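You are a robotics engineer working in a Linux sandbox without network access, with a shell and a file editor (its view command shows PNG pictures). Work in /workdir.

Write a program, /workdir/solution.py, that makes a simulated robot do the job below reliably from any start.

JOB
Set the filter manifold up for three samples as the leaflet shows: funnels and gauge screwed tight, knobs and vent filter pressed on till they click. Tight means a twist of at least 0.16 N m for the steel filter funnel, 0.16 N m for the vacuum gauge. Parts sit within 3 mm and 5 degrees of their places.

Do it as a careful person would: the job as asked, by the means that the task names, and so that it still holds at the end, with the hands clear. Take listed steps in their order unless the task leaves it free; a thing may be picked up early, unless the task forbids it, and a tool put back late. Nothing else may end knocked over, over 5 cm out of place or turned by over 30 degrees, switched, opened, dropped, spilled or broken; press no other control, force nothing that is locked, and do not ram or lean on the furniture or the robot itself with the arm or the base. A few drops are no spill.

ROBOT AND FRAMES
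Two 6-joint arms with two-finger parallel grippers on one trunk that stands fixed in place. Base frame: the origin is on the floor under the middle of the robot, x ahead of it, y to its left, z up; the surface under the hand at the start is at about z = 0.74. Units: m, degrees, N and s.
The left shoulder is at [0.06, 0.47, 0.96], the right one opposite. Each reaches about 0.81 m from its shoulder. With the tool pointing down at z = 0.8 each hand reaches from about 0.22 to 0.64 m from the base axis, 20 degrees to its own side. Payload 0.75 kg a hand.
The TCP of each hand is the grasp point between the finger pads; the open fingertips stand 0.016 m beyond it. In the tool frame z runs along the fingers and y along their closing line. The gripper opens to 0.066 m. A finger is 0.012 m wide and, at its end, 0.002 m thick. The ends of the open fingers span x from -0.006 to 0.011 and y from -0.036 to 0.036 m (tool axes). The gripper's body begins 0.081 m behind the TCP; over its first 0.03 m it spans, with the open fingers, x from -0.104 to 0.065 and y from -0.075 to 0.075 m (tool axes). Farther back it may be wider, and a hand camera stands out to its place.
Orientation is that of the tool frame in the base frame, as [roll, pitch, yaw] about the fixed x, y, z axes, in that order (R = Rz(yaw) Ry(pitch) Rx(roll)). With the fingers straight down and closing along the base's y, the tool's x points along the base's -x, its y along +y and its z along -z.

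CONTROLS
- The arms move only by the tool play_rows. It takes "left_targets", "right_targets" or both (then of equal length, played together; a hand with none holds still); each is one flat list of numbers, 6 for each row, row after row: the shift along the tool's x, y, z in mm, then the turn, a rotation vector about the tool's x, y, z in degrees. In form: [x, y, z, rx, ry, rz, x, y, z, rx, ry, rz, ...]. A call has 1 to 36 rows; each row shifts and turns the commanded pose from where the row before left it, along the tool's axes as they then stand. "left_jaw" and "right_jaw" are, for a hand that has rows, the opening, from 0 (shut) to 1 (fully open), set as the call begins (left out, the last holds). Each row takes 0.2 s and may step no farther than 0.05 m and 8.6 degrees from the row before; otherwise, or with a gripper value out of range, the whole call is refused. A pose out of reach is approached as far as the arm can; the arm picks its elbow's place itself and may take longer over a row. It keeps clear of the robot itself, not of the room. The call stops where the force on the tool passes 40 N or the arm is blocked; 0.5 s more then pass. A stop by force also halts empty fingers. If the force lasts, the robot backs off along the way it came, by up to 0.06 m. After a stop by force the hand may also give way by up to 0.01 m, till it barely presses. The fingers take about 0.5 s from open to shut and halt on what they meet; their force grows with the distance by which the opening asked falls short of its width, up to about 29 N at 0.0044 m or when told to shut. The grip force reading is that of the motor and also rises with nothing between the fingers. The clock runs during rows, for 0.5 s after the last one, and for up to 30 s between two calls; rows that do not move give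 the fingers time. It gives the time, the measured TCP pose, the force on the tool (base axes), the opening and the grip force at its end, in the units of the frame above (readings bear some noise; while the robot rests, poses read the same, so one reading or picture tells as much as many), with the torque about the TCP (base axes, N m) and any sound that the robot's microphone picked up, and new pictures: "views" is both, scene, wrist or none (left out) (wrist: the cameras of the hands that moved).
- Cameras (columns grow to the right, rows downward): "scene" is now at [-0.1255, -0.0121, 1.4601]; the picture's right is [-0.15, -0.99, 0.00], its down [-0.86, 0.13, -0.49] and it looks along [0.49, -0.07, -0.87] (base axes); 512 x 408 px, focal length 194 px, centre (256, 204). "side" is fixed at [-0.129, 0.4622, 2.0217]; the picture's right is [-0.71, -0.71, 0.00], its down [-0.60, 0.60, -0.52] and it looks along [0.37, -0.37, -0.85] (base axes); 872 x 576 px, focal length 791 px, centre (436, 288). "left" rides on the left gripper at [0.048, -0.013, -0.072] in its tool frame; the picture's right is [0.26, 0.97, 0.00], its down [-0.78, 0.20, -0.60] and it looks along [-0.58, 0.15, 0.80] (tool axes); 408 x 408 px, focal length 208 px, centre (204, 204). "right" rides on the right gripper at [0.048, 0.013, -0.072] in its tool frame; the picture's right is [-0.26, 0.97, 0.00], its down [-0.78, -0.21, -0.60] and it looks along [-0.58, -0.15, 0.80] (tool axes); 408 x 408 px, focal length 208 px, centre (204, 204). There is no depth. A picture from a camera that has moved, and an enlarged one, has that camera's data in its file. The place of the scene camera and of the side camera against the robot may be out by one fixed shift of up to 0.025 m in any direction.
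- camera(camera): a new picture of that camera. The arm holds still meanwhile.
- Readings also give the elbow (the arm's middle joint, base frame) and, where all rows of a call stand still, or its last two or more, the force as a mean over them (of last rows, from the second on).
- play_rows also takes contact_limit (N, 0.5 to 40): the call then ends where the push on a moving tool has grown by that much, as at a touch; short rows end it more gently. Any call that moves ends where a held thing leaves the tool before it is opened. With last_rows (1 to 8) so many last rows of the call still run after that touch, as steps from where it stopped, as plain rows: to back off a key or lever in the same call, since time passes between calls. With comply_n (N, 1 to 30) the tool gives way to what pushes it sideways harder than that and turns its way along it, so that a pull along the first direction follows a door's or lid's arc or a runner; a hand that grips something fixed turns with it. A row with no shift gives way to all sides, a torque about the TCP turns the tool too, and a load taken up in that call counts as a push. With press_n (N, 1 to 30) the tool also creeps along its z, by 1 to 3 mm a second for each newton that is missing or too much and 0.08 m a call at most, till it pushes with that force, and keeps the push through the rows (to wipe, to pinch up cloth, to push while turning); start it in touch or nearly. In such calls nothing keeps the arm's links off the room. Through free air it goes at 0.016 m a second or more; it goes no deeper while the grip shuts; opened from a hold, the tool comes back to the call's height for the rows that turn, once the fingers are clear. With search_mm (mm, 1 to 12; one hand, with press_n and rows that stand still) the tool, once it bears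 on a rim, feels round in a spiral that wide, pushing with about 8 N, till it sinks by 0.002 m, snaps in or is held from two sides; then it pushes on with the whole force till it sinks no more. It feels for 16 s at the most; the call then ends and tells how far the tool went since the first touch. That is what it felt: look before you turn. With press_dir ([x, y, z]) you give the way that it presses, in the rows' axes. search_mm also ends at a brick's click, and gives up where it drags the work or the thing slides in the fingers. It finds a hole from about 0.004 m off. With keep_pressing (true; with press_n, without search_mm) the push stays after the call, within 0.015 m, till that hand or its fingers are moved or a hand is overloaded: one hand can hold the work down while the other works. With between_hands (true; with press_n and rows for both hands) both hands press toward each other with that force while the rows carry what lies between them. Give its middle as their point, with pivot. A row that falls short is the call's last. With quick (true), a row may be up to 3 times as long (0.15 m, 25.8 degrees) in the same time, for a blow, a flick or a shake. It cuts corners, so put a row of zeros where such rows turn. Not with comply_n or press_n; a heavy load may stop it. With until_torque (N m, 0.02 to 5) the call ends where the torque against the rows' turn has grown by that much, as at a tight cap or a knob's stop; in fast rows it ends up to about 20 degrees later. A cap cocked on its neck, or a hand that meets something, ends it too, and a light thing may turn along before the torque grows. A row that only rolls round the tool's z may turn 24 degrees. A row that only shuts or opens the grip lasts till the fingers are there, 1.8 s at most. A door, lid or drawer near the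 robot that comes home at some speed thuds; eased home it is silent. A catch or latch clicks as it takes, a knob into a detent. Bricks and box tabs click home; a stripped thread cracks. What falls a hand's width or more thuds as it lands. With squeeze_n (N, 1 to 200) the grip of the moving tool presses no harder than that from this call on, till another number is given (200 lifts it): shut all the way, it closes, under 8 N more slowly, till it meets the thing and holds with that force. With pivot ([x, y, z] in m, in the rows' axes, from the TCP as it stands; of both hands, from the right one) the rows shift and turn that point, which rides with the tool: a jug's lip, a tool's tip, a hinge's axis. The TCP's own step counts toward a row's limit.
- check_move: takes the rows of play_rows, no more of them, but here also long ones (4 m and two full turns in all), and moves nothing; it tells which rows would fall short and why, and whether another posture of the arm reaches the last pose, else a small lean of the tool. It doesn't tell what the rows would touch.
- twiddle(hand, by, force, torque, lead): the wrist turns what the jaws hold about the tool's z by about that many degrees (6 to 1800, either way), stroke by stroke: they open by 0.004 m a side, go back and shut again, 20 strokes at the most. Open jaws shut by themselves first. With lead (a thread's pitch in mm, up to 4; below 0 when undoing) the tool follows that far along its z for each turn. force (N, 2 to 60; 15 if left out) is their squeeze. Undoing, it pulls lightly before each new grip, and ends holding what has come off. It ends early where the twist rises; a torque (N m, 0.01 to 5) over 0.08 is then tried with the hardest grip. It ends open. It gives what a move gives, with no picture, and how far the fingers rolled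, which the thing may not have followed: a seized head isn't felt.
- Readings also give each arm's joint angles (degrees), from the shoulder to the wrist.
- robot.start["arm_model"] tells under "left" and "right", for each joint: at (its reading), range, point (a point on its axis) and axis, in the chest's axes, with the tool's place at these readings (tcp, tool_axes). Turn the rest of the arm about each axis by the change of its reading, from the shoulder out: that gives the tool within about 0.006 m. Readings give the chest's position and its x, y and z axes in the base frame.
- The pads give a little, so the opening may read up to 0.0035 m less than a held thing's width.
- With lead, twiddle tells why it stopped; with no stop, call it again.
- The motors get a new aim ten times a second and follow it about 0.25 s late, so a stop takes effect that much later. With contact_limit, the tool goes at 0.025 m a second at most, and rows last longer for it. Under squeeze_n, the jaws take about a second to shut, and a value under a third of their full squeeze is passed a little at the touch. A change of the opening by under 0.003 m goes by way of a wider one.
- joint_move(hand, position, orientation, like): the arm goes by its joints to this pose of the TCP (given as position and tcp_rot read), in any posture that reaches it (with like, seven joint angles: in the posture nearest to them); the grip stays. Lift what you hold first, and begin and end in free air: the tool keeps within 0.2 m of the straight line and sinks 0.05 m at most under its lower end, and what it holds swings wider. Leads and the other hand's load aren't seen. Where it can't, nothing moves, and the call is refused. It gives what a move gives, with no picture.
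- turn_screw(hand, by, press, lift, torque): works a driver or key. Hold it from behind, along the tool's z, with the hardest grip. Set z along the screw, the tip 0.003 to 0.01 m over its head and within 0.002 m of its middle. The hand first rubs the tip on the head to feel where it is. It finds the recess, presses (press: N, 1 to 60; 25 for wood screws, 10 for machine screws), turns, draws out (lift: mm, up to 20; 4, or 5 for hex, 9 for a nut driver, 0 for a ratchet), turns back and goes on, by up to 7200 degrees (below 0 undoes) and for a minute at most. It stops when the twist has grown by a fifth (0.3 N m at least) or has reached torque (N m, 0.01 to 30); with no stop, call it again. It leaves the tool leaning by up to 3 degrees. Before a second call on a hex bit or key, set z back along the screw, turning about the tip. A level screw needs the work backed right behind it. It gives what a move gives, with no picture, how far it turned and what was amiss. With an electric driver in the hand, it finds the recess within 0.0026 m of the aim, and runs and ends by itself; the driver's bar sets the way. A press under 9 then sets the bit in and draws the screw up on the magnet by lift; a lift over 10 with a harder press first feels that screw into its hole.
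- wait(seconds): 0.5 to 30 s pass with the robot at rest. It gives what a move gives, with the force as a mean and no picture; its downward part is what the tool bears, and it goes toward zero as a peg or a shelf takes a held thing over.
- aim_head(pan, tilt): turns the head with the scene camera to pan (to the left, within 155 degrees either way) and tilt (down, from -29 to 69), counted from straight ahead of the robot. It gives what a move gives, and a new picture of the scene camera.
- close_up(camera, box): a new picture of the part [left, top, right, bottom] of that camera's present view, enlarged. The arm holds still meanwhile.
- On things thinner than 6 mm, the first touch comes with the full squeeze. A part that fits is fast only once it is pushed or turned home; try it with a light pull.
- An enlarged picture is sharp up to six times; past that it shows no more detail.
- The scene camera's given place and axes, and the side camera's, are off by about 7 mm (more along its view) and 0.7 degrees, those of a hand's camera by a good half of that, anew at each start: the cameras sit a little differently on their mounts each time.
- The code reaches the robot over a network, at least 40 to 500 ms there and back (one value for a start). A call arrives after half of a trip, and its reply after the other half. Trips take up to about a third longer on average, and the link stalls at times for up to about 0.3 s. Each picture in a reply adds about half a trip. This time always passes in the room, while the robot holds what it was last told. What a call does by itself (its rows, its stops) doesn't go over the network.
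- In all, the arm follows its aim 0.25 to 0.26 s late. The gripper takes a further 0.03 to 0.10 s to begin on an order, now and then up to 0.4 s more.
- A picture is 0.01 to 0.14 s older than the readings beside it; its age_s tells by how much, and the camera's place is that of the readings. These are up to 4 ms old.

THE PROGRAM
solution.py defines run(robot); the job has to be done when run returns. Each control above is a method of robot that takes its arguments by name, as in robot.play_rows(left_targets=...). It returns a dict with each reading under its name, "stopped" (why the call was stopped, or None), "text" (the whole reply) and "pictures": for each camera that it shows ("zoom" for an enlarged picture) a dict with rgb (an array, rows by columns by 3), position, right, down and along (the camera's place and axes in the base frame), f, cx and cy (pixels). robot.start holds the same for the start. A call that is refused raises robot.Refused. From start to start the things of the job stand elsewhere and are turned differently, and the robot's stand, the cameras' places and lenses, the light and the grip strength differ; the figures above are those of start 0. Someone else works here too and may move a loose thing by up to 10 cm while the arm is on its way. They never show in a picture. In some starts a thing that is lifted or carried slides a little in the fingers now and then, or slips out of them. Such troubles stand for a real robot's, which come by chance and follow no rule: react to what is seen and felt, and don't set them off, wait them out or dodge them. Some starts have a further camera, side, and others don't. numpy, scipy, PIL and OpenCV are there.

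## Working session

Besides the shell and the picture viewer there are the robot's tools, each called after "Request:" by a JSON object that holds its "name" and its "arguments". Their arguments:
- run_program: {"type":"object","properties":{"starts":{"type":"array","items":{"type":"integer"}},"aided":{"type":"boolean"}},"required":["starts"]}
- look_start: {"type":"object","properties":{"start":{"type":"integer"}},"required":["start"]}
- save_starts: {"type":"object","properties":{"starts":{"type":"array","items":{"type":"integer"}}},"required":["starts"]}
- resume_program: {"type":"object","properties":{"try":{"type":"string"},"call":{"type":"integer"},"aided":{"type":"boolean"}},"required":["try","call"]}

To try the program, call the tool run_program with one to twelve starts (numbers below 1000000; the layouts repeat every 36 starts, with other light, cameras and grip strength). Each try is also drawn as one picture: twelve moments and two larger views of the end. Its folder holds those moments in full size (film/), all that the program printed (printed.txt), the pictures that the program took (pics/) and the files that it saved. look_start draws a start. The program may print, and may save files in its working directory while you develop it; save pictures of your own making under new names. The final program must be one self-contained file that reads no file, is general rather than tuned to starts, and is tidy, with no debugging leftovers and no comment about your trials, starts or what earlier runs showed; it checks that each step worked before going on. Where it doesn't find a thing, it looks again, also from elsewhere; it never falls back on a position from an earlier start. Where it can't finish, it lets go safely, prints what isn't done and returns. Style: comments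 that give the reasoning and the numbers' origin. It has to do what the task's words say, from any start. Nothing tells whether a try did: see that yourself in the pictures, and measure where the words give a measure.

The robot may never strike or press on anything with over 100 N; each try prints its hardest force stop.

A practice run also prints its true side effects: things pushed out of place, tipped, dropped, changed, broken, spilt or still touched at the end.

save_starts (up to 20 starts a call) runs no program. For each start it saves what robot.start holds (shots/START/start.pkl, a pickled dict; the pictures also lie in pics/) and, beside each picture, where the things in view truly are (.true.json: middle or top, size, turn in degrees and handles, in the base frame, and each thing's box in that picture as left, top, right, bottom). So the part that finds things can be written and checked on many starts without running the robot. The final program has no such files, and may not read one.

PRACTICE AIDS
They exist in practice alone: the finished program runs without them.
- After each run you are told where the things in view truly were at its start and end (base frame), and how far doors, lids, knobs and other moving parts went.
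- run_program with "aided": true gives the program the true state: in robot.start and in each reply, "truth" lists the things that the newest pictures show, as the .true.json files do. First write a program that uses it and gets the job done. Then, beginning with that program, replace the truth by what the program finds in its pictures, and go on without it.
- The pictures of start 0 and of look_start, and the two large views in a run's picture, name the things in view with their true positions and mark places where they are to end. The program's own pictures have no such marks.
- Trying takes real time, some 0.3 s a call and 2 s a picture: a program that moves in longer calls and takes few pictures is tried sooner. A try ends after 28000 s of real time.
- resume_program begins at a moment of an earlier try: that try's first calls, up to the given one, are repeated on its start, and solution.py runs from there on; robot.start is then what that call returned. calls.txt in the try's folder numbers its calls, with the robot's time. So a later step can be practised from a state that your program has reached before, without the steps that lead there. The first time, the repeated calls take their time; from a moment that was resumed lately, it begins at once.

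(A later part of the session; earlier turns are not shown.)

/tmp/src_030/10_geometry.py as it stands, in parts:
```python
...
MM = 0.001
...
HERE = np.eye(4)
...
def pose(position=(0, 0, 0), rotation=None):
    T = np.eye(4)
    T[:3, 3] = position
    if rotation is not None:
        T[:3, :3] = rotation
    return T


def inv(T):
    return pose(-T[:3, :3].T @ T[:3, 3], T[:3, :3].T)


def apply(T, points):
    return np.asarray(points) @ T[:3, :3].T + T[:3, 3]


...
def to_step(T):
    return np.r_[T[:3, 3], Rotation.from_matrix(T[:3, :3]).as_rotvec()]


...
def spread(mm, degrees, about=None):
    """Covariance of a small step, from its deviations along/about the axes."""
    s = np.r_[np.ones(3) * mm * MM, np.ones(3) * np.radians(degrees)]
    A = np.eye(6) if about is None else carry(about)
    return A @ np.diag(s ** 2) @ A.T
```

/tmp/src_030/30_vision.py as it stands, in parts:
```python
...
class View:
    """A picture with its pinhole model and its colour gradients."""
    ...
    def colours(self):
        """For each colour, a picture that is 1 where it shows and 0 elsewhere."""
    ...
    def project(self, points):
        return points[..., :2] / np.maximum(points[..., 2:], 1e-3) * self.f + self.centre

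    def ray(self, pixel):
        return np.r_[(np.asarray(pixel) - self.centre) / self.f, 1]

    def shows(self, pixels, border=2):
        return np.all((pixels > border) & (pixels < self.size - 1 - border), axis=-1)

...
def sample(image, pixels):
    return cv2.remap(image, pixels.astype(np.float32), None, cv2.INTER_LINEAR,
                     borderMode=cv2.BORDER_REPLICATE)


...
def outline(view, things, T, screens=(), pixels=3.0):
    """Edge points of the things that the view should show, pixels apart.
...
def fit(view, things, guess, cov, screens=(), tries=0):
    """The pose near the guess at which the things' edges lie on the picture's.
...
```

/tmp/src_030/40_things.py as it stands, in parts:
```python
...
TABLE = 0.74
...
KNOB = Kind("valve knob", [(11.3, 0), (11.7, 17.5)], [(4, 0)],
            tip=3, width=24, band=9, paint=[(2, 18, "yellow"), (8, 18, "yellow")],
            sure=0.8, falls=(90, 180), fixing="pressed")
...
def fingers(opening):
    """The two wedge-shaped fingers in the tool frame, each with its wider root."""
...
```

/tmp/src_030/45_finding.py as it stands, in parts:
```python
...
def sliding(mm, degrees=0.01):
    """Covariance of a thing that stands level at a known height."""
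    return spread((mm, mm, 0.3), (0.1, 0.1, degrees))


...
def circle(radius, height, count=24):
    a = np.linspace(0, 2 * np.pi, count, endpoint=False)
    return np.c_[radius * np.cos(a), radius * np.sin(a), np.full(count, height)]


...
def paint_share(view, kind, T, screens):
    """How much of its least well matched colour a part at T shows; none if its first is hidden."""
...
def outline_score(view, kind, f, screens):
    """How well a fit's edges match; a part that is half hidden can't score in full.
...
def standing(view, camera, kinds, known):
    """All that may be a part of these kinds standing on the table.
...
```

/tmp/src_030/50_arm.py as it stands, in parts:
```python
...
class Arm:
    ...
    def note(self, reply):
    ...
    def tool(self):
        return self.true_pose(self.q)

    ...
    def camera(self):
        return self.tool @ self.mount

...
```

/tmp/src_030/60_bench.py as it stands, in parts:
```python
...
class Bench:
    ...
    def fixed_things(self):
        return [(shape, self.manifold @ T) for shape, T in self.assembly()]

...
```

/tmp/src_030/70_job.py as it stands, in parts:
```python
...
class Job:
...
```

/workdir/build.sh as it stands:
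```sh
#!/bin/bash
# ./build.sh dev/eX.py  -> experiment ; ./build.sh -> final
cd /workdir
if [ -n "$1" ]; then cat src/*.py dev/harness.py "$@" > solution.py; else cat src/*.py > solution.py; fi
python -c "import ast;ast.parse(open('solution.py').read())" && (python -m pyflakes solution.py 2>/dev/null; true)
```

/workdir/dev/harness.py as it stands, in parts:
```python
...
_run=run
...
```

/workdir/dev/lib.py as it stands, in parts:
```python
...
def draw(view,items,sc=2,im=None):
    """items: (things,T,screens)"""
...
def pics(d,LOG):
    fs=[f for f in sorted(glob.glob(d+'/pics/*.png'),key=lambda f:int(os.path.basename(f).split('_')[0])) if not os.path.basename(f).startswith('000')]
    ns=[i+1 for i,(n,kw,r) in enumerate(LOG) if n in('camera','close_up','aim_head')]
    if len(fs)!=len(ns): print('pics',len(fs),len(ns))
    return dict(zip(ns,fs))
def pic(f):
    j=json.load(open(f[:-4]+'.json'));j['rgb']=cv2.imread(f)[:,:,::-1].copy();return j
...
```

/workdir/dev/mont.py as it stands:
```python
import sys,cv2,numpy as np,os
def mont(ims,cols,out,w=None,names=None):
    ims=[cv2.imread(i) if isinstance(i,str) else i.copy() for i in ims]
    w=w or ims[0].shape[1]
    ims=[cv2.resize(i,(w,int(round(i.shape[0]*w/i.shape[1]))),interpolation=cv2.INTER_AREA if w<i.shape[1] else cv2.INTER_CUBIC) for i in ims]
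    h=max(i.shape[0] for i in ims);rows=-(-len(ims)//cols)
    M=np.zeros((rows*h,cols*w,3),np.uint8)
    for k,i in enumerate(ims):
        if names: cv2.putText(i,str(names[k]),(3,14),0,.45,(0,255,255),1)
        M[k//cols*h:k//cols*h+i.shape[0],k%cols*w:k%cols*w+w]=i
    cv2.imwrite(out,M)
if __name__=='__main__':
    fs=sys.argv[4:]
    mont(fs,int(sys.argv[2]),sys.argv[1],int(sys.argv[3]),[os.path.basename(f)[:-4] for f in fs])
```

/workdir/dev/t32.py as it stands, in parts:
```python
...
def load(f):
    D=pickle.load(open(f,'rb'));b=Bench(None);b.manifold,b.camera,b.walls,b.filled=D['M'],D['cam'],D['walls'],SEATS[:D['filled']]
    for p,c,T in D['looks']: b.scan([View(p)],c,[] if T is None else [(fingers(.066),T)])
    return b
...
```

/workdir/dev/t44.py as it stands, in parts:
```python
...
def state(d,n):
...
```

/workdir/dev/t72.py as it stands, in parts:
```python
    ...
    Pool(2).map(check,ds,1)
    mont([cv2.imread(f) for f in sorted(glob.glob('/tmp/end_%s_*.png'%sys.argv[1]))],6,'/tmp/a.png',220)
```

```bash
cd /workdir && awk '{print $1,$2,$4}' runs/032_start29/calls.txt | sed -n 1,130p | grep -v play_rows | tr '\n' ';'; echo; ls runs/032_start29/pics | grep png | head -75 | tr '\n' ' '
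```

```text
1 1.9 joint_move;2 4.6 joint_move;3 5.7 aim_head;4 5.7 close_up;5 5.8 close_up;6 5.9 close_up;7 6.0 close_up;8 6.1 close_up;9 6.2 close_up;11 32.6 camera;14 52.2 camera;16 66.3 camera;18 71.7 camera;20 77.2 camera;23 90.1 camera;25 95.4 camera;28 107.2 camera;30 113.6 camera;32 121.0 camera;34 123.4 camera;38 132.4 camera;40 134.8 camera;44 140.8 joint_move;47 144.4 camera;50 155.8 camera;53 167.3 close_up;54 167.3 close_up;55 167.4 close_up;56 167.5 close_up;57 167.6 close_up;58 167.7 close_up;60 179.3 camera;62 185.4 camera;64 190.7 camera;66 196.1 camera;69 208.1 camera;71 213.0 camera;74 224.7 camera;76 230.4 camera;78 251.5 camera;80 253.8 camera;85 265.4 camera;87 267.6 camera;91 273.5 joint_move;94 277.9 camera;96 287.2 camera;98 292.4 close_up;99 292.4 close_up;100 292.5 close_up;101 292.6 close_up;102 292.7 close_up;103 292.8 close_up;105 303.3 camera;107 308.8 camera;109 313.9 camera;111 319.2 camera;114 331.4 camera;116 336.2 camera;119 347.7 camera;121 353.4 camera;123 373.0 camera;125 378.1 close_up;126 378.2 close_up;127 378.2 close_up;128 378.3 close_up;129 378.4 close_up;130 378.5 close_up;
000_left.png 000_right.png 000_scene.png 000_side.png 003_scene.png 004_zoom.png 005_zoom.png 006_zoom.png 007_zoom.png 008_zoom.png 009_zoom.png 012_left.png 017_right.png 020_right.png 023_right.png 026_right.png 030_left.png 033_left.png 038_right.png 041_right.png 044_right.png 046_right.png 051_right.png 053_right.png 061_right.png 065_right.png 069_zoom.png 070_zoom.png 071_zoom.png 072_zoom.png 073_zoom.png 074_zoom.png 077_right.png 079_right.png 082_right.png 084_right.png 088_left.png 090_left.png 094_right.png 096_right.png 099_right.png 101_right.png 107_right.png 109_right.png 116_right.png 119_right.png 121_zoom.png 122_zoom.png 123_zoom.png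 124_zoom.png 125_zoom.png 126_zoom.png 129_right.png 131_right.png 133_right.png 135_right.png 139_left.png 141_left.png 145_right.png 147_right.png 150_right.png 152_zoom.png 153_zoom.png 154_zoom.png 155_zoom.png 156_zoom.png 157_zoom.png 161_right.png 164_right.png 166_right.png 169_right.png 171_right.png 175_right.png 177_right.png 186_right.png 
```

```bash
cd /workdir/dev && python - <<'EOF'
from lib import *
d='/workdir/runs/032_start29/pics/'
ims=[]
for n in '005_zoom 006_zoom 065_right 070_zoom 071_zoom 119_right 122_zoom 123_zoom 150_right 153_zoom 154_zoom 161_right'.split():
    im=cv2.imread(d+n+'.png');cv2.putText(im,n,(4,24),0,.8,(0,255,255),2);ims.append(im)
mont(ims,3,'/tmp/a.png',420)
EOF
```

```text
(no output)
```

View /tmp/a.png

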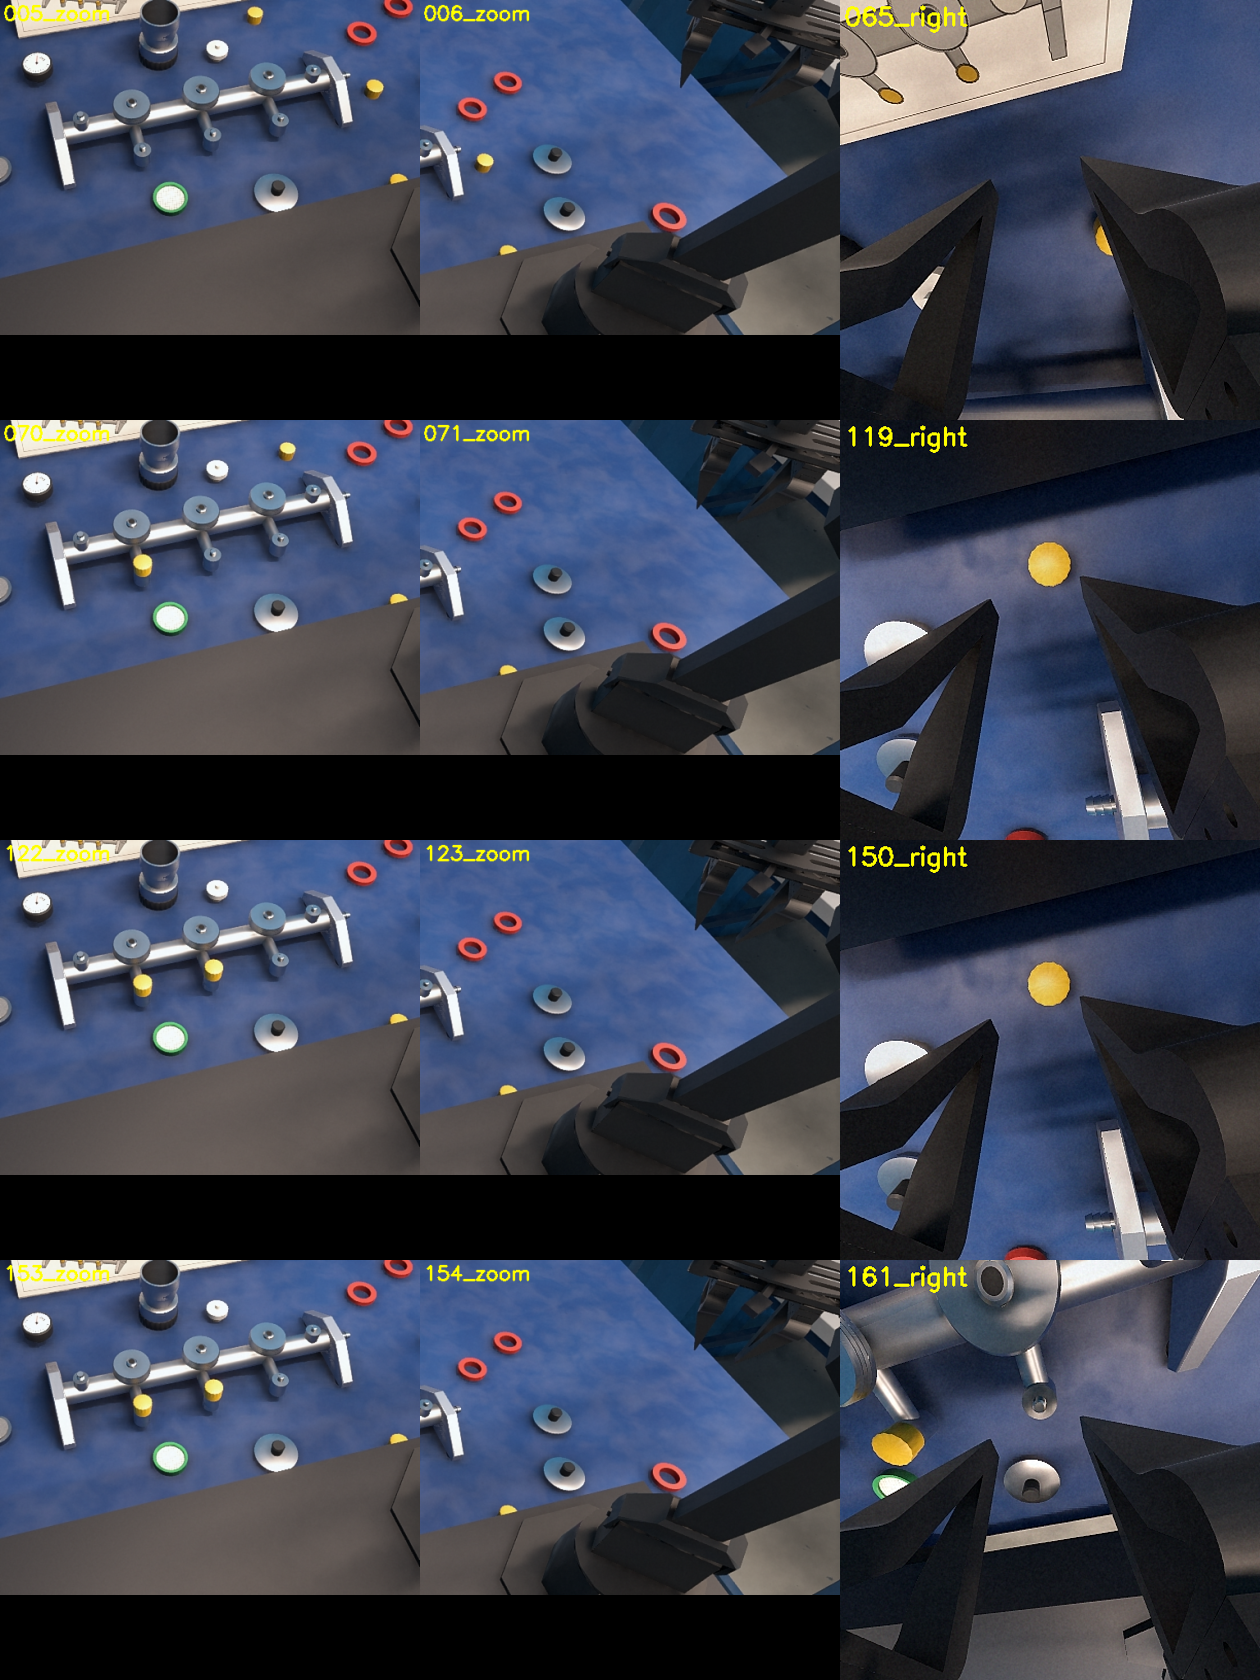

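```bash
cd /workdir/dev && cat ../src/20_shapes.py && python - <<'EOF'
from lib import *
d='/workdir/runs/032_start29/pics/'
ims=[]
fs=sorted(glob.glob(d+'1[89]*right.png')+glob.glob(d+'20*right.png'));print([f[-13:] for f in fs])
for f in [d+'119_right.png',d+'150_right.png']+fs[2:4]:
    v=View(pic(f));y=v.colours['yellow'];n,l,st,c=cv2.connectedComponentsWithStats(np.uint8(y));k=1+st[1:,4].argmax()
    way=v.told[:3,:3]@v.ray(c[k]);p=v.told[:3,3]+way*(TABLE+.012-v.told[2,3])/way[2];p[2]=TABLE
    g=inv(v.told)@pose(p)
    F=fit(v,[(KNOB.shape,HERE)],g,sliding(5)+spread(1.5,.5),[],30)
    eye=inv(F.T)[:3,3];print(f[-13:],p,F.share,F.count,(eye*1e3).round(),to_step(inv(g)@F.T)*U)
    pts,w=outline(v,[(KNOB.shape,HERE)],F.T);print(Counter(np.round(pts[:,2]*1e3).astype(int).tolist()))
    ims.append(cv2.getRectSubPix(draw(v,[([(KNOB.shape,HERE)],F.T,[])],sc=6),(400,400),tuple(6*v.project(apply(F.T,KNOB.middle)))))
mont(ims,4,'/tmp/a.png',400)
EOF
```

```text
# --------------------------------------------------------------------------
# Shapes: what their edges look like from a point, and what they hide
# --------------------------------------------------------------------------

class Turned:
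    """A turned body. Its profile and its further circles (bores, steps) are
    lists of (radius, height) in mm; the profile runs from bottom to top."""

    def __init__(self, profile, circles=(), at=(0, 0, 0), axis=Z, ends=True):
        self.profile = np.array(profile) * MM
        self.circles = np.array((list(profile) if ends else []) + list(circles)) * MM
        self.frame = pose(np.array(at) * MM, swing(Z, axis))
        self.walls = [(a, b) for a, b in zip(self.profile, self.profile[1:]) if b[1] > a[1]]

    def edges(self, eye, gap):
        """Points on the circles and the two flanks, with their directions."""
        eye = apply(inv(self.frame), eye)
        points, ways = [], []
        for r, z in self.circles:
            a = np.linspace(0, 2 * np.pi, max(10, int(2 * np.pi * r / gap)), endpoint=False)
            points.append(np.c_[r * np.cos(a), r * np.sin(a), z + 0 * a])
            ways.append(np.c_[-np.sin(a), np.cos(a), 0 * a])
        for (r0, z0), (r1, z1) in self.walls:
            graze = (r0 + (r1 - r0) * (eye[2] - z0) / (z1 - z0)) / (norm(eye[:2]) + 1e-9)
            if abs(graze) < 0.95:
                for side in (-1, 1):
                    a = np.arctan2(eye[1], eye[0]) + side * np.arccos(graze)
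                    out = np.array([np.cos(a), np.sin(a), 0])
                    p, w = along_line(out * r0 + Z * z0, out * r1 + Z * z1, gap)
                    points.append(p)
                    ways.append(w)
        if not points:
            return np.zeros((0, 3)), np.zeros((0, 3))
        return apply(self.frame, np.vstack(points)), np.vstack(ways) @ self.frame[:3, :3].T

    def hides(self, eye, points, margin):
        """Which sight lines pass through the body, grown by the margin."""
        back = inv(self.frame)
        eye = apply(back, eye)
        d = apply(back, points) - eye
        dz = np.where(abs(d[:, 2]) < 1e-9, 1e-9, d[:, 2])
        hidden = np.zeros(len(d), bool)
        bottom, top = self.profile[0, 1], self.profile[-1, 1]
        for (r0, z0), (r1, z1) in self.walls:
            low = z0 - (margin if z0 == bottom else -0.05 * MM)
            high = z1 + (margin if z1 == top else -0.05 * MM)
            ta, tb = (low - eye[2]) / dz, (high - eye[2]) / dz
            t0, t1 = np.maximum(np.minimum(ta, tb), 0), np.minimum(np.maximum(ta, tb), 1)
            slope = (r1 - r0) / (z1 - z0)
            r = r0 + margin + slope * (eye[2] - z0)
            # Inside the wall's cone, a t^2 + 2 b t + c is below zero.
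            a = d[:, 0] ** 2 + d[:, 1] ** 2 - (slope * dz) ** 2
            b = d[:, :2] @ eye[:2] - r * slope * dz
            c = eye[:2] @ eye[:2] - r * r
            for t in (t0, t1, np.clip(-b / np.maximum(a, 1e-12), t0, t1)):
                hidden |= (t0 < t1) & (a * t * t + 2 * b * t + c < 0)
        return hidden


class Block:
    """The convex hull of some corners (mm); lines names the pairs of corners
    whose edges show well."""

    def __init__(self, corners, lines=()):
        self.corners = np.array(corners) * MM
        self.lines = lines
        self.faces = np.unique(ConvexHull(self.corners).equations.round(6), axis=0)

    def edges(self, eye, gap):
        parts = [along_line(self.corners[i], self.corners[j], gap) for i, j in self.lines]
        parts.append((np.zeros((0, 3)), np.zeros((0, 3))))
        return np.vstack([p for p, _ in parts]), np.vstack([w for _, w in parts])

    def hides(self, eye, points, margin):
        outside = self.faces[:, :3] @ eye + self.faces[:, 3] - margin
        rate = (points - eye) @ self.faces[:, :3].T
        t = -outside / np.where(abs(rate) < 1e-12, 1e-12, rate)
        return np.where(rate < 0, t, 0).max(1, initial=0) < np.where(rate >= 0, t, 1).min(1, initial=1)


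def along_line(a, b, gap):
    n = int(norm(b - a) / gap)
    t = (np.arange(n)[:, None] + 0.5) / max(n, 1)
    return a + t * (b - a), np.tile(unit(b - a), (n, 1))


def hidden_by(things, eye, points, margin):
    """things is a list of (shape, pose); a shape is a list of bodies."""
    hidden = np.zeros(len(points), bool)
    for shape, T in things:
        back = inv(T)
        own_eye, own = apply(back, eye), apply(back, points)
        for body in shape:
            hidden |= body.hides(own_eye, own, margin)
    return hidden


def visible_edges(things, eye, gap):
    points, ways = [], []
    for shape, T in things:
        for body in shape:
            p, w = body.edges(apply(inv(T), eye), gap)
            points.append(apply(T, p))
            ways.append(w @ T[:3, :3].T)
    points, ways = np.vstack(points), np.vstack(ways)
    # Shrunk a little, so that no body hides its own outline.
    seen = ~hidden_by(things, eye, points, -0.15 * MM)
    return points[seen], ways[seen]


['186_right.png', '188_right.png', '190_right.png', '199_right.png', '201_right.png', '208_right.png']
119_right.png [ 0.2097 -0.4723  0.74  ] 1.0 35 [ -1.   6. 143.] [ 0.3555  0.2272  2.1204 -0.0261  0.0052 -0.    ]
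Counter({18: 35})
150_right.png [ 0.2098 -0.472   0.74  ] 1.0 35 [ -2.   6. 144.] [ 0.3099  0.2686  2.0987 -0.0115 -0.0026 -0.    ]
Counter({18: 35})
190_right.png [ 0.7502 -0.1404  0.74  ] 0.3 6 [-286.   56.   86.] [-1.458  -3.6257 -0.08   -0.2046 -0.1254  0.    ]
Counter({18: 9, 0: 7, 2: 1, 7: 1, 11: 1, 15: 1})Traceback (most recent call last):
  File "<stdin>", line 6, in <module>
ValueError: attempt to get argmax of an empty sequence
```

View /tmp/a.png

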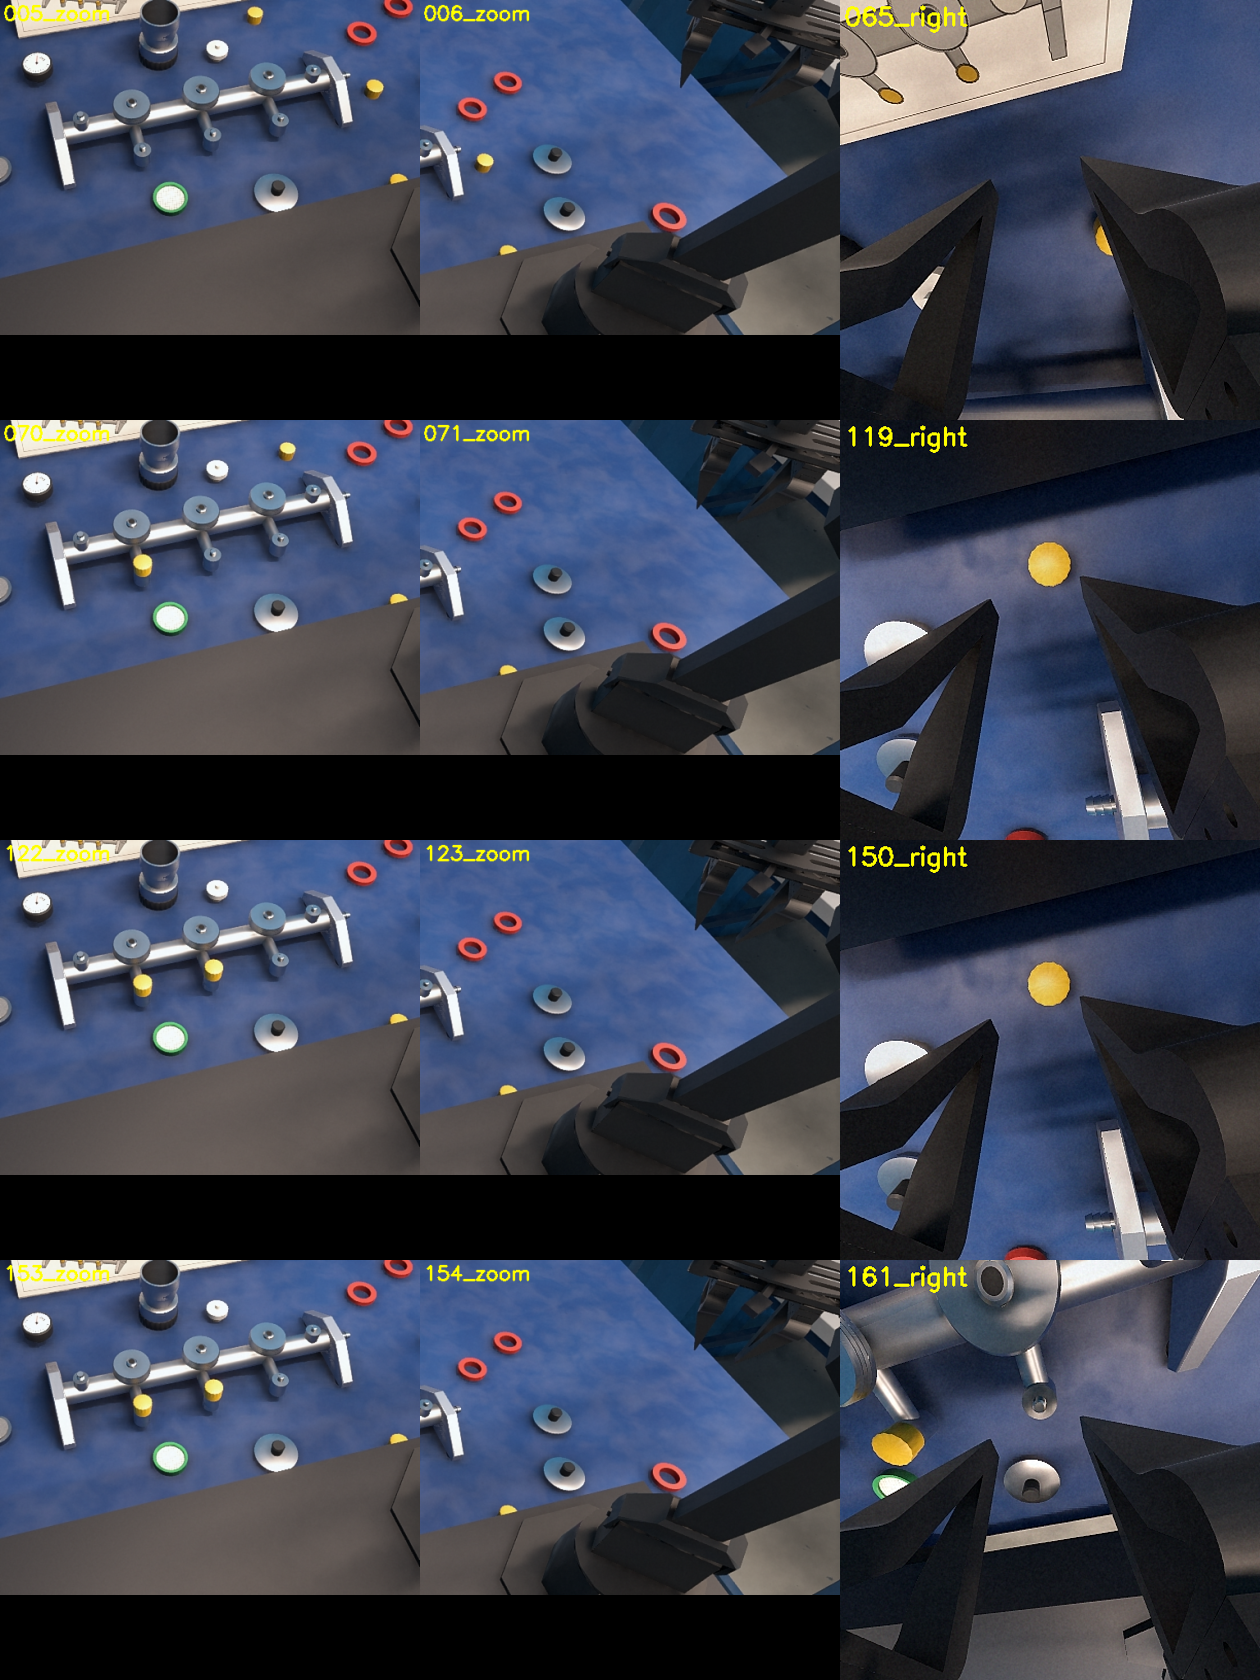

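```bash
cd /workdir && cat dev/e8.py s.sh; cat > dev/e14.py <<'EOF'
# the knobs only
def experiment(robot):
    inst=Job.install
    def install(job,seat):
        if seat.kind is not KNOB: raise SystemExit
        return inst(job,seat)
    Job.install=install
    try: _run(robot)
    except SystemExit: pass
EOF
./build.sh dev/e14.py
```

```text
def experiment(robot):
    _run(robot);_tilted()
#!/bin/bash
# summary of a batch
for d in /workdir/runs/$1_*; do echo "=== $(basename $d)"; grep -v '^$' $d/printed.txt | tr -s ' ' | sed 's/\[ /[/g' | grep -Ev "fit |PLAN|LOWERED|PRESSED|SCREWED|TIGHT\? True|heard: snap$|${3:-zzzz}" | cut -c1-${2:-230} | head -${4:-25}; done
```

Request:
{"name": "run_program", "arguments": {"starts": [29], "aided": true}}

```text
start 29: the program ran to its end; ended at 332 s after 126 calls; force stops 0; side effects: none; picture: runs/033_start29/film.png
truly, at the start (base frame, m): steel filter support middle [0.367, 0.035, 0.746], turned -78.0 degrees; green membrane holder middle [0.269, -0.176, 0.745], turned 70.0 degrees; red seal ring middle [0.473, -0.545, 0.745], turned 76.0 degrees; funnel lid middle [0.243, -0.311, 0.753], turned -11.0 degrees; steel filter support middle [0.331, 0.206, 0.746], turned -167.0 degrees; green membrane holder middle [0.308, 0.13, 0.745], turned -84.0 degrees; red seal ring middle [0.513, -0.628, 0.745], turned 92.0 degrees; funnel lid middle [0.348, -0.616, 0.753], turned -4.0 degrees; steel filter support middle [0.501, 0.209, 0.746], turned -169.0 degrees; green membrane holder middle [0.234, 0.098, 0.745], turned 80.0 degrees; red seal ring middle [0.213, -0.72, 0.745], turned -117.0 degrees; funnel lid middle [0.255, -0.58, 0.753], turned 101.0 degrees; steel filter funnel middle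 [0.512, -0.228, 0.786], turned 32.0 degrees; yellow valve knob middle [0.213, -0.468, 0.749], turned 55.0 degrees; steel filter funnel middle [0.388, 0.317, 0.786], turned 175.0 degrees; yellow valve knob middle [0.366, -0.511, 0.749], turned 33.0 degrees
truly, at the end (base frame, m): steel filter support middle [0.367, 0.035, 0.746], turned -78.0 degrees; green membrane holder middle [0.269, -0.176, 0.745], turned 70.0 degrees; red seal ring middle [0.473, -0.545, 0.745], turned 76.0 degrees; funnel lid middle [0.243, -0.311, 0.753], turned -11.0 degrees; steel filter support middle [0.331, 0.206, 0.746], turned -167.0 degrees; green membrane holder middle [0.308, 0.13, 0.745], turned -84.0 degrees; red seal ring middle [0.513, -0.628, 0.745], turned 92.0 degrees; funnel lid middle [0.348, -0.616, 0.753], turned -4.0 degrees; steel filter support middle [0.501, 0.209, 0.746], turned -169.0 degrees; green membrane holder middle [0.234, 0.098, 0.745], turned 80.0 degrees; red seal ring middle [0.213, -0.72, 0.745], turned -117.0 degrees; funnel lid middle [0.255, -0.58, 0.753], turned 101.0 degrees; steel filter funnel middle [0.512, -0.228, 0.786], turned 32.0 degrees; yellow valve knob middle [0.329, -0.345, 0.789], turned -140.0 degrees; steel filter funnel middle [0.388, 0.317, 0.786], turned 175.0 degrees; yellow valve knob middle [0.329, -0.155, 0.789], turned -28.0 degrees
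```

```bash
cd /workdir && cp /tmp/final_v1.py solution.py; grep -v '^$' runs/033_start29/printed.txt | grep -v -E "missing|sight_manifold" | cut -c1-150 | tail -50
```

```text
   #14 fit find_camera  sh 0.86 n 495 sur 2.8 [-5.4 -6.3  6.8  0.3 -0.1  0.1]
   #14 fit find_camera  sh 0.79 n 456 sur 3.9 [  8.5  -2.7 -12.4   0.2  -0.1   0.1]
   #14 fit find_camera  sh 0.79 n 454 sur 2.2 [ 3.9 -3.9 -6.   0.2 -0.1  0.1]
   #14 fit find_camera  sh 0.79 n 452 sur 1.5 [-0.8 -5.1  0.4  0.2 -0.1  0.1]
   #14 fit find_camera  sh 0.79 n 452 sur 2.8 [-5.4 -6.3  6.8  0.2 -0.1  0.1]
#30 t=113 PLAN knob cost 4.5 R12 yaw 60->0 [ 353.2 -492.1]  
   #32 fit sight_part knob sh 1.00 n 74 sur 0.9 [ 2.   1.6 -0.3  0.3 -0.1  0.1]
   #34 fit sight_part knob sh 0.97 n 91 sur 0.7 [-0.3 -0.1  0.4  0.1  0.   0. ]
   PLAN view yaw 0 cost 3.9
   #38 fit look knob sh 0.77 n 59 sur 1.0 [-0.6 -0.3 -0.4  0.4  0.9  0. ]
   #40 fit look knob sh 0.81 n 63 sur 0.5 [-0.1  0.1  0.3 -0.3 -0.4 -0. ]
#43 t=140 LOWERED knob off [ 0.9 -0.3 -0.5] lean 0.3 w 22.2 g 33 F [0.0, 0.8, 4.3] tw 0.01
   #44 t=142 play_rows: None heard: snap
#45 t=142 PRESSED snap off [ 0.6 -0.3 -1.3] lean 0.4 w 22.2 g 33 F [-1.9, -1.0, 4.9] tw -0.05
   #48 fit inspect knob sh 0.95 n 74 sur 0.7 [ 0.3 -0.2 -1.  -0.1  0.2 -0. ]
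   #48 fit perched knob sh 0.95 n 75 sur 1.7 [ 0.3 -0.2 -5.  -0.1  0.1  1.2]
#48 t=147 PLAN knob cost 14.5 R-22 yaw -180->150 [ 535.3 -377.4]  
   #51 fit sight_part knob sh 0.95 n 61 sur 1.2 [ 1.9  0.2  0.6  0.3  0.2 -0. ]
   #53 fit sight_part knob sh 0.87 n 73 sur 1.0 [-0.2  0.2 -0.1  0.3  0.1 -0. ]
   PLAN view yaw 150 cost 5.8
   #57 fit look knob sh 0.90 n 54 sur 1.2 [-0.1 -0.4 -0.2 -1.   1.2  0. ]
   #59 fit look knob sh 0.92 n 58 sur 0.8 [-0.3 -0.2 -0.2 -0.6  1.4  0. ]
#61 t=175 LOWERED knob off [ 0.6  0.1 -0.6] lean 0.0 w 22.2 g 33 F [0.6, 1.0, 2.0] tw 0.07
   #62 t=177 play_rows: None heard: snap
#63 t=177 PRESSED snap off [ 0.8  0.2 -1.5] lean 0.3 w 22.2 g 33 F [-2.7, -1.7, 5.8] tw -0.04
   #66 fit inspect knob sh 0.98 n 65 sur 1.0 [-0.2  0.1 -0.5  1.2  0.8 -1.3]
   #66 fit perched knob sh 1.00 n 66 sur 1.7 [-0.3  0.1 -4.5  1.3  1.  -2.9]
Setback: no valve knob is in sight and in reach.
#66 t=182 CLEAR []
   #77 fit inspect knob sh 0.36 n 25 sur 2.3 [ 0.5 -0.1 -1.8  1.4  3.7 -0.2]
   #77 fit perched knob sh 0.82 n 50 sur 8.3 [ -0.6   0.8 -24.6   3.8   5.2   0.2]
#93 t=255 PLAN knob cost 13.8 R48 yaw 0->45 [ 203.6 -455.8] via [ 530.  -682.3] 
   FALLEN 67 -> 0
   #95 fit sight_part knob sh 0.24 n 17 sur 3.3 [ -3.4   9.  -10.4   7.2   3.    0.1]
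Setback: the valve knob is not where it was.
#95 t=273 CLEAR []
   #105 fit inspect knob sh 0.40 n 27 sur 2.7 [ 0.7 -0.2 -2.4  3.8  0.9 -1.4]
   #105 fit perched knob sh 0.81 n 48 sur 8.3 [ -0.6   0.7 -24.7   3.3   5.4   0.4]
#109 t=300 PLAN knob cost 11.1 R-22 yaw -15->150 [ 200.6 -449.2]  
   #111 fit sight_part knob sh 0.98 n 61 sur 1.0 [-0.6  0.6 -0.7 -0.2 -0.1  0. ]
   #113 fit sight_part knob sh 0.98 n 82 sur 0.3 [-0.2 -0.4  0.1 -0.   0.1  0. ]
   PLAN view yaw 150 cost 5.9
   #117 fit look knob sh 0.86 n 50 sur 0.7 [-0.2 -0.2  0.3 -0.6  0.3 -0. ]
   #119 fit look knob sh 0.90 n 55 sur 0.4 [-0.1 -0.1  0.1 -0.4  0.1  0. ]
   #121 t=326 play_rows: None heard: snap
#121 t=326 LOWERED knob off [ 0.6  0.4 -1.1] lean 0.2 w 21.8 g 33 F [-1.9, 0.1, 8.3] tw -0.02
#123 t=328 PRESSED snap off [ 0.6  0.4 -1.1] lean 0.2 w 21.8 g 33 F [-2.1, 0.0, 6.8] tw 0.03
   #126 fit inspect knob sh 0.97 n 63 sur 0.8 [ 0.1  0.2 -0.9  1.  -0.3 -0.3]
   #126 fit perched knob sh 0.98 n 64 sur 1.7 [-0.   0.2 -4.9  1.1  0.1 -1.7]
real 308 cpu 99 robot 332.4 calls 126
```

```bash
cd /workdir/dev && cat > t74.py <<'EOF'
from t52 import *
d='/workdir/runs/033_start29'
job,LOG=state(d,109);b=job.bench;P=pics(d,LOG);ims=[]
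T=pose((0.2006,-0.4492,TABLE))
for k in range(12,110):
    if k not in P: continue
    nm,kw,r=LOG[k-1]
    if kw.get('camera')=='right':
        arm=job.right;arm.note(next(l[2] for l in LOG[k-1::-1] if 'left_position' in l[2]))
        if arm.tool[0,3]<.3 and -.62<arm.tool[1,3]<-.25 and arm.tool[2,3]>.93:
            v=View(pic(P[k]));known=[*b.fixed_things(),(fingers(arm.opening),arm.tool)]
            S=list(standing(v,arm.camera,[KNOB],known))
            print(k,arm.tool[:3,3].round(3),arm.camera[:3,3].round(3),v.project(apply(inv(arm.camera)@T,KNOB.middle)).round(),[(round(s.score,2),(s.pose[:2,3]*1e3).round()) for s in S])
            ims.append(draw(v,[([(KNOB.shape,HERE)],inv(arm.camera)@T,[])],sc=1))
print(job.right.errors,b.edge)
mont(ims[:6],5,'/tmp/a.png',300)
EOF
python t74.py
```

```text
18 [ 0.248 -0.363  0.951] [ 0.201 -0.346  1.02 ] [112.  75.] [(np.float64(0.99), array([ 537., -379.])), (np.float64(0.84), array([ 354., -492.])), (np.float64(0.18), array([ 201., -449.]))]
81 [ 0.247 -0.362  0.95 ] [ 0.2   -0.345  1.019] [113.  77.] [(np.float64(0.23), array([ 201., -449.]))]
107 [ 0.247 -0.569  0.951] [ 0.201 -0.553  1.021] [304.  17.] [(np.float64(0.71), array([ 201., -448.]))]
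109 [ 0.248 -0.272  0.949] [ 0.201 -0.255  1.019] [ 45. 100.] [(np.float64(1.0), array([ 201., -449.]))]
[-0.0131  0.0193 -0.0001 -0.0501  0.1842 -0.1804 -0.2007 -0.2914 -0.9329 -0.     -0.      0.     -0.      0.     -0.    ] 0.2100000000000001
```

View /tmp/a.png

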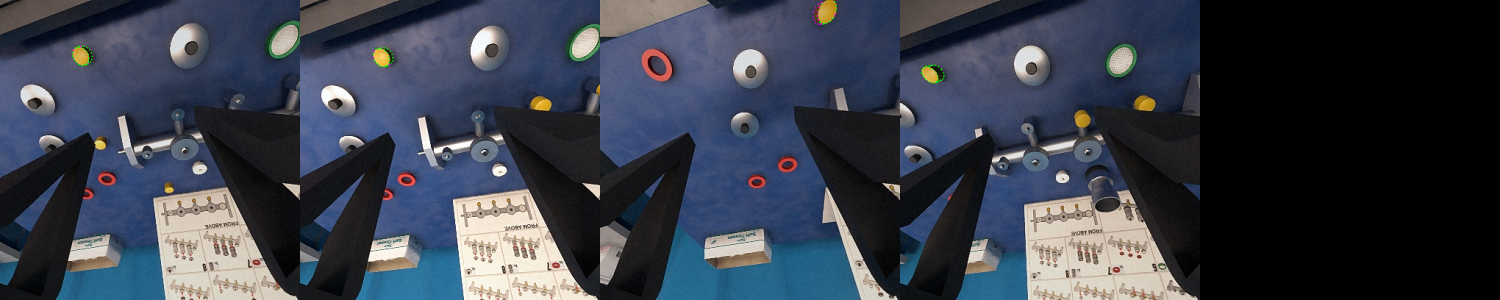

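```bash
cd /workdir/dev && cat > t75.py <<'EOF'
from t52 import *
d='/workdir/runs/033_start29'
job,LOG=state(d,109);b=job.bench;P=pics(d,LOG);ims=[]
for k in (18,81,107,109):
    arm=job.right;arm.note(next(l[2] for l in LOG[k-1::-1] if 'left_position' in l[2]))
    v=View(pic(P[k]));known=[*b.fixed_things(),(fingers(arm.opening),arm.tool)];cam=arm.camera
    screens=[(s,inv(cam)@T) for s,T in known]
    f=fit(v,[(KNOB.shape,HERE)],inv(cam)@pose((0.2006,-0.4492,TABLE)),sliding(4),screens,tries=1)
    print(k,f.share,outline_score(v,KNOB,f,screens),paint_share(v,KNOB,f.T,screens))
    for r in (2,8):
        at=v.project(apply(f.T,circle(r*MM,.018,6)));c=sample(v.rgb.astype(np.float32),at[None])[0];print('  ',r,c.round().astype(int).tolist(),((c[:,0]-c[:,1])/(c.max(1)+20)).round(2))
    c=tuple(v.project(apply(f.T,KNOB.middle)))
    ims+=[cv2.resize(cv2.getRectSubPix(x,(50,50),c),(250,250),interpolation=cv2.INTER_NEAREST) for x in (v.rgb[:,:,::-1].copy(),np.uint8(np.dstack([v.colours['yellow']]*3)*255))]
mont(ims,8,'/tmp/a.png',170)
EOF
python t75.py
```

```text
18 0.9375 0.17903645833333331 1.0
   2 [[219, 179, 82], [215, 178, 87], [218, 183, 98], [217, 179, 92], [219, 181, 86], [217, 179, 80]] [0.17 0.16 0.15 0.16 0.16 0.16]
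   8 [[211, 164, 45], [205, 159, 49], [212, 167, 71], [200, 151, 44], [207, 162, 54], [216, 173, 59]] [0.2  0.21 0.19 0.22 0.2  0.18]
81 0.9090909090909091 0.24062647964015152 1.0
   2 [[244, 201, 87], [246, 205, 102], [250, 211, 115], [251, 207, 109], [248, 206, 101], [246, 200, 88]] [0.16 0.15 0.15 0.16 0.16 0.17]
   8 [[238, 186, 49], [242, 186, 63], [237, 186, 81], [232, 177, 52], [247, 196, 76], [245, 198, 67]] [0.2  0.21 0.2  0.22 0.19 0.18]
107 0.7777777777777778 0.7144345083117603 1.0
   2 [[205, 159, 53], [201, 155, 46], [201, 154, 45], [203, 159, 58], [204, 162, 66], [207, 167, 66]] [0.2  0.21 0.21 0.19 0.19 0.18]
   8 [[201, 154, 35], [196, 148, 26], [188, 139, 21], [190, 141, 26], [201, 164, 74], [202, 160, 57]] [0.21 0.22 0.23 0.23 0.17 0.19]
109 1.0 1.0 1.0
   2 [[219, 179, 74], [222, 183, 86], [220, 183, 89], [225, 187, 86], [222, 183, 82], [218, 180, 75]] [0.17 0.16 0.15 0.15 0.16 0.16]
   8 [[218, 174, 54], [213, 169, 63], [214, 174, 85], [208, 158, 43], [218, 178, 70], [219, 179, 68]] [0.18 0.19 0.17 0.22 0.17 0.17]
```

View /tmp/a.png

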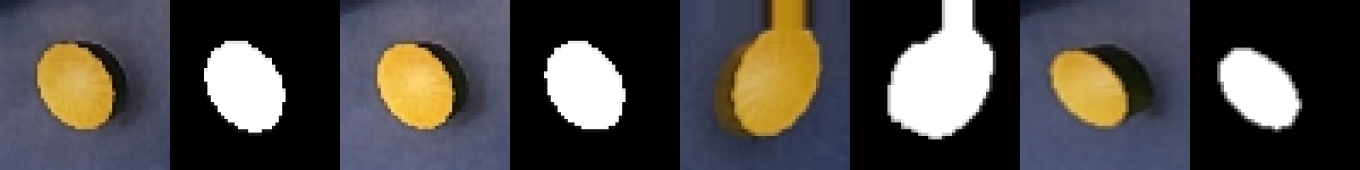

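```bash
cd /workdir/dev && cat > t76.py <<'EOF'
from lib import *
def shade(v):
    r,g,b=cv2.split(cv2.GaussianBlur(v.rgb.astype(np.float32),(0,0),.7));br=np.maximum(r,np.maximum(g,b))
    return np.dstack([(r-g)/(br+20),(b-g)/(br+20),br])
def sweeps(runs=('023','026','029','030','031','032')):
    for d in sorted(sum((glob.glob('/workdir/runs/%s_*'%r) for r in runs),[])):
        n=0
        for f in sorted(glob.glob(d+'/pics/*[tT].json'),key=lambda f:int(os.path.basename(f).split('_')[0])):
            j=json.load(open(f))
            if abs(j['position'][0]-.212)<.02 and abs(j['position'][2]-1.02)<.02:
                yield f[:-5]+'.png';n+=1
                if n>=4: break
if __name__=='__main__':
    R=[]
    for f in sweeps():
        v=View(pic(f));s=shade(v)
        grid=np.dstack(np.meshgrid(np.arange(.2,.42,.005),np.arange(-.15,.15,.005)+v.told[1,3],TABLE)).reshape(-1,3)
        at=v.project(apply(inv(v.told),grid));at=at[v.shows(at)]
        c=sample(cv2.medianBlur(s,5),at[None])[0];bl=c[(c[:,1]>.1)&(c[:,2]>50)&(c[:,0]<.06)&(c[:,0]>-.32)]
        if len(bl)<300: continue
        ok=(bl[:,0]<-.02)&(bl[:,1]>.17)
        R.append((ok.mean(),f,np.percentile(bl[:,0],[50,95,99]),np.percentile(bl[:,1],[1,5,50])))
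    R.sort(key=lambda r:r[0]);print(len(R))
    for r in R[:14]+R[len(R)//2:len(R)//2+2]+R[-2:]: print('%.2f'%r[0],r[1][14:],r[2].round(3),r[3].round(3))
    ims=[]
    for r in R[:6]:
        v=View(pic(r[1]));im=v.rgb[:,:,::-1].copy();m=im.copy();m[v.colours['table']>0]=(255,255,0);ims+=[im,m]
    mont(ims,6,'/tmp/a.png',230)
EOF
python t76.py
```

```text
76
0.78 031_start61/pics/059_left.png [-0.091  0.023  0.036] [0.106 0.121 0.242]
0.82 032_start35/pics/202_right.png [-0.067  0.027  0.041] [0.115 0.141 0.234]
0.82 023_start112/pics/026_right.png [-0.071  0.003  0.022] [0.125 0.166 0.244]
0.83 023_start112/pics/023_right.png [-0.075  0.002  0.033] [0.119 0.158 0.243]
0.83 032_start35/pics/200_right.png [-0.06   0.007  0.023] [0.142 0.166 0.229]
0.84 023_start47/pics/538_right.png [-0.07  -0.002  0.014] [0.118 0.165 0.249]
0.85 031_start59/pics/626_left.png [-0.117 -0.003  0.036] [0.113 0.135 0.273]
0.88 032_start35/pics/198_right.png [-0.075 -0.01   0.002] [0.153 0.178 0.247]
0.89 032_start30/pics/023_right.png [-0.083 -0.003  0.021] [0.113 0.165 0.265]
0.89 032_start29/pics/023_right.png [-0.09  -0.014  0.016] [0.109 0.144 0.251]
0.89 032_start30/pics/026_right.png [-0.08  -0.01   0.012] [0.111 0.179 0.269]
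0.89 032_start29/pics/026_right.png [-0.09  -0.013  0.006] [0.115 0.163 0.256]
0.90 031_start90/pics/102_left.png [-0.141 -0.042 -0.022] [0.122 0.145 0.284]
0.90 031_start91/pics/573_left.png [-0.138 -0.067 -0.053] [0.106 0.133 0.286]
0.97 032_start30/pics/020_right.png [-0.096 -0.037 -0.007] [0.144 0.209 0.293]
0.97 023_start53/pics/026_right.png [-0.12  -0.066 -0.045] [0.118 0.191 0.266]
0.99 032_start28/pics/020_right.png [-0.104 -0.053 -0.039] [0.188 0.205 0.267]
1.00 032_start31/pics/523_right.png [-0.142 -0.091 -0.081] [0.204 0.237 0.297]
```

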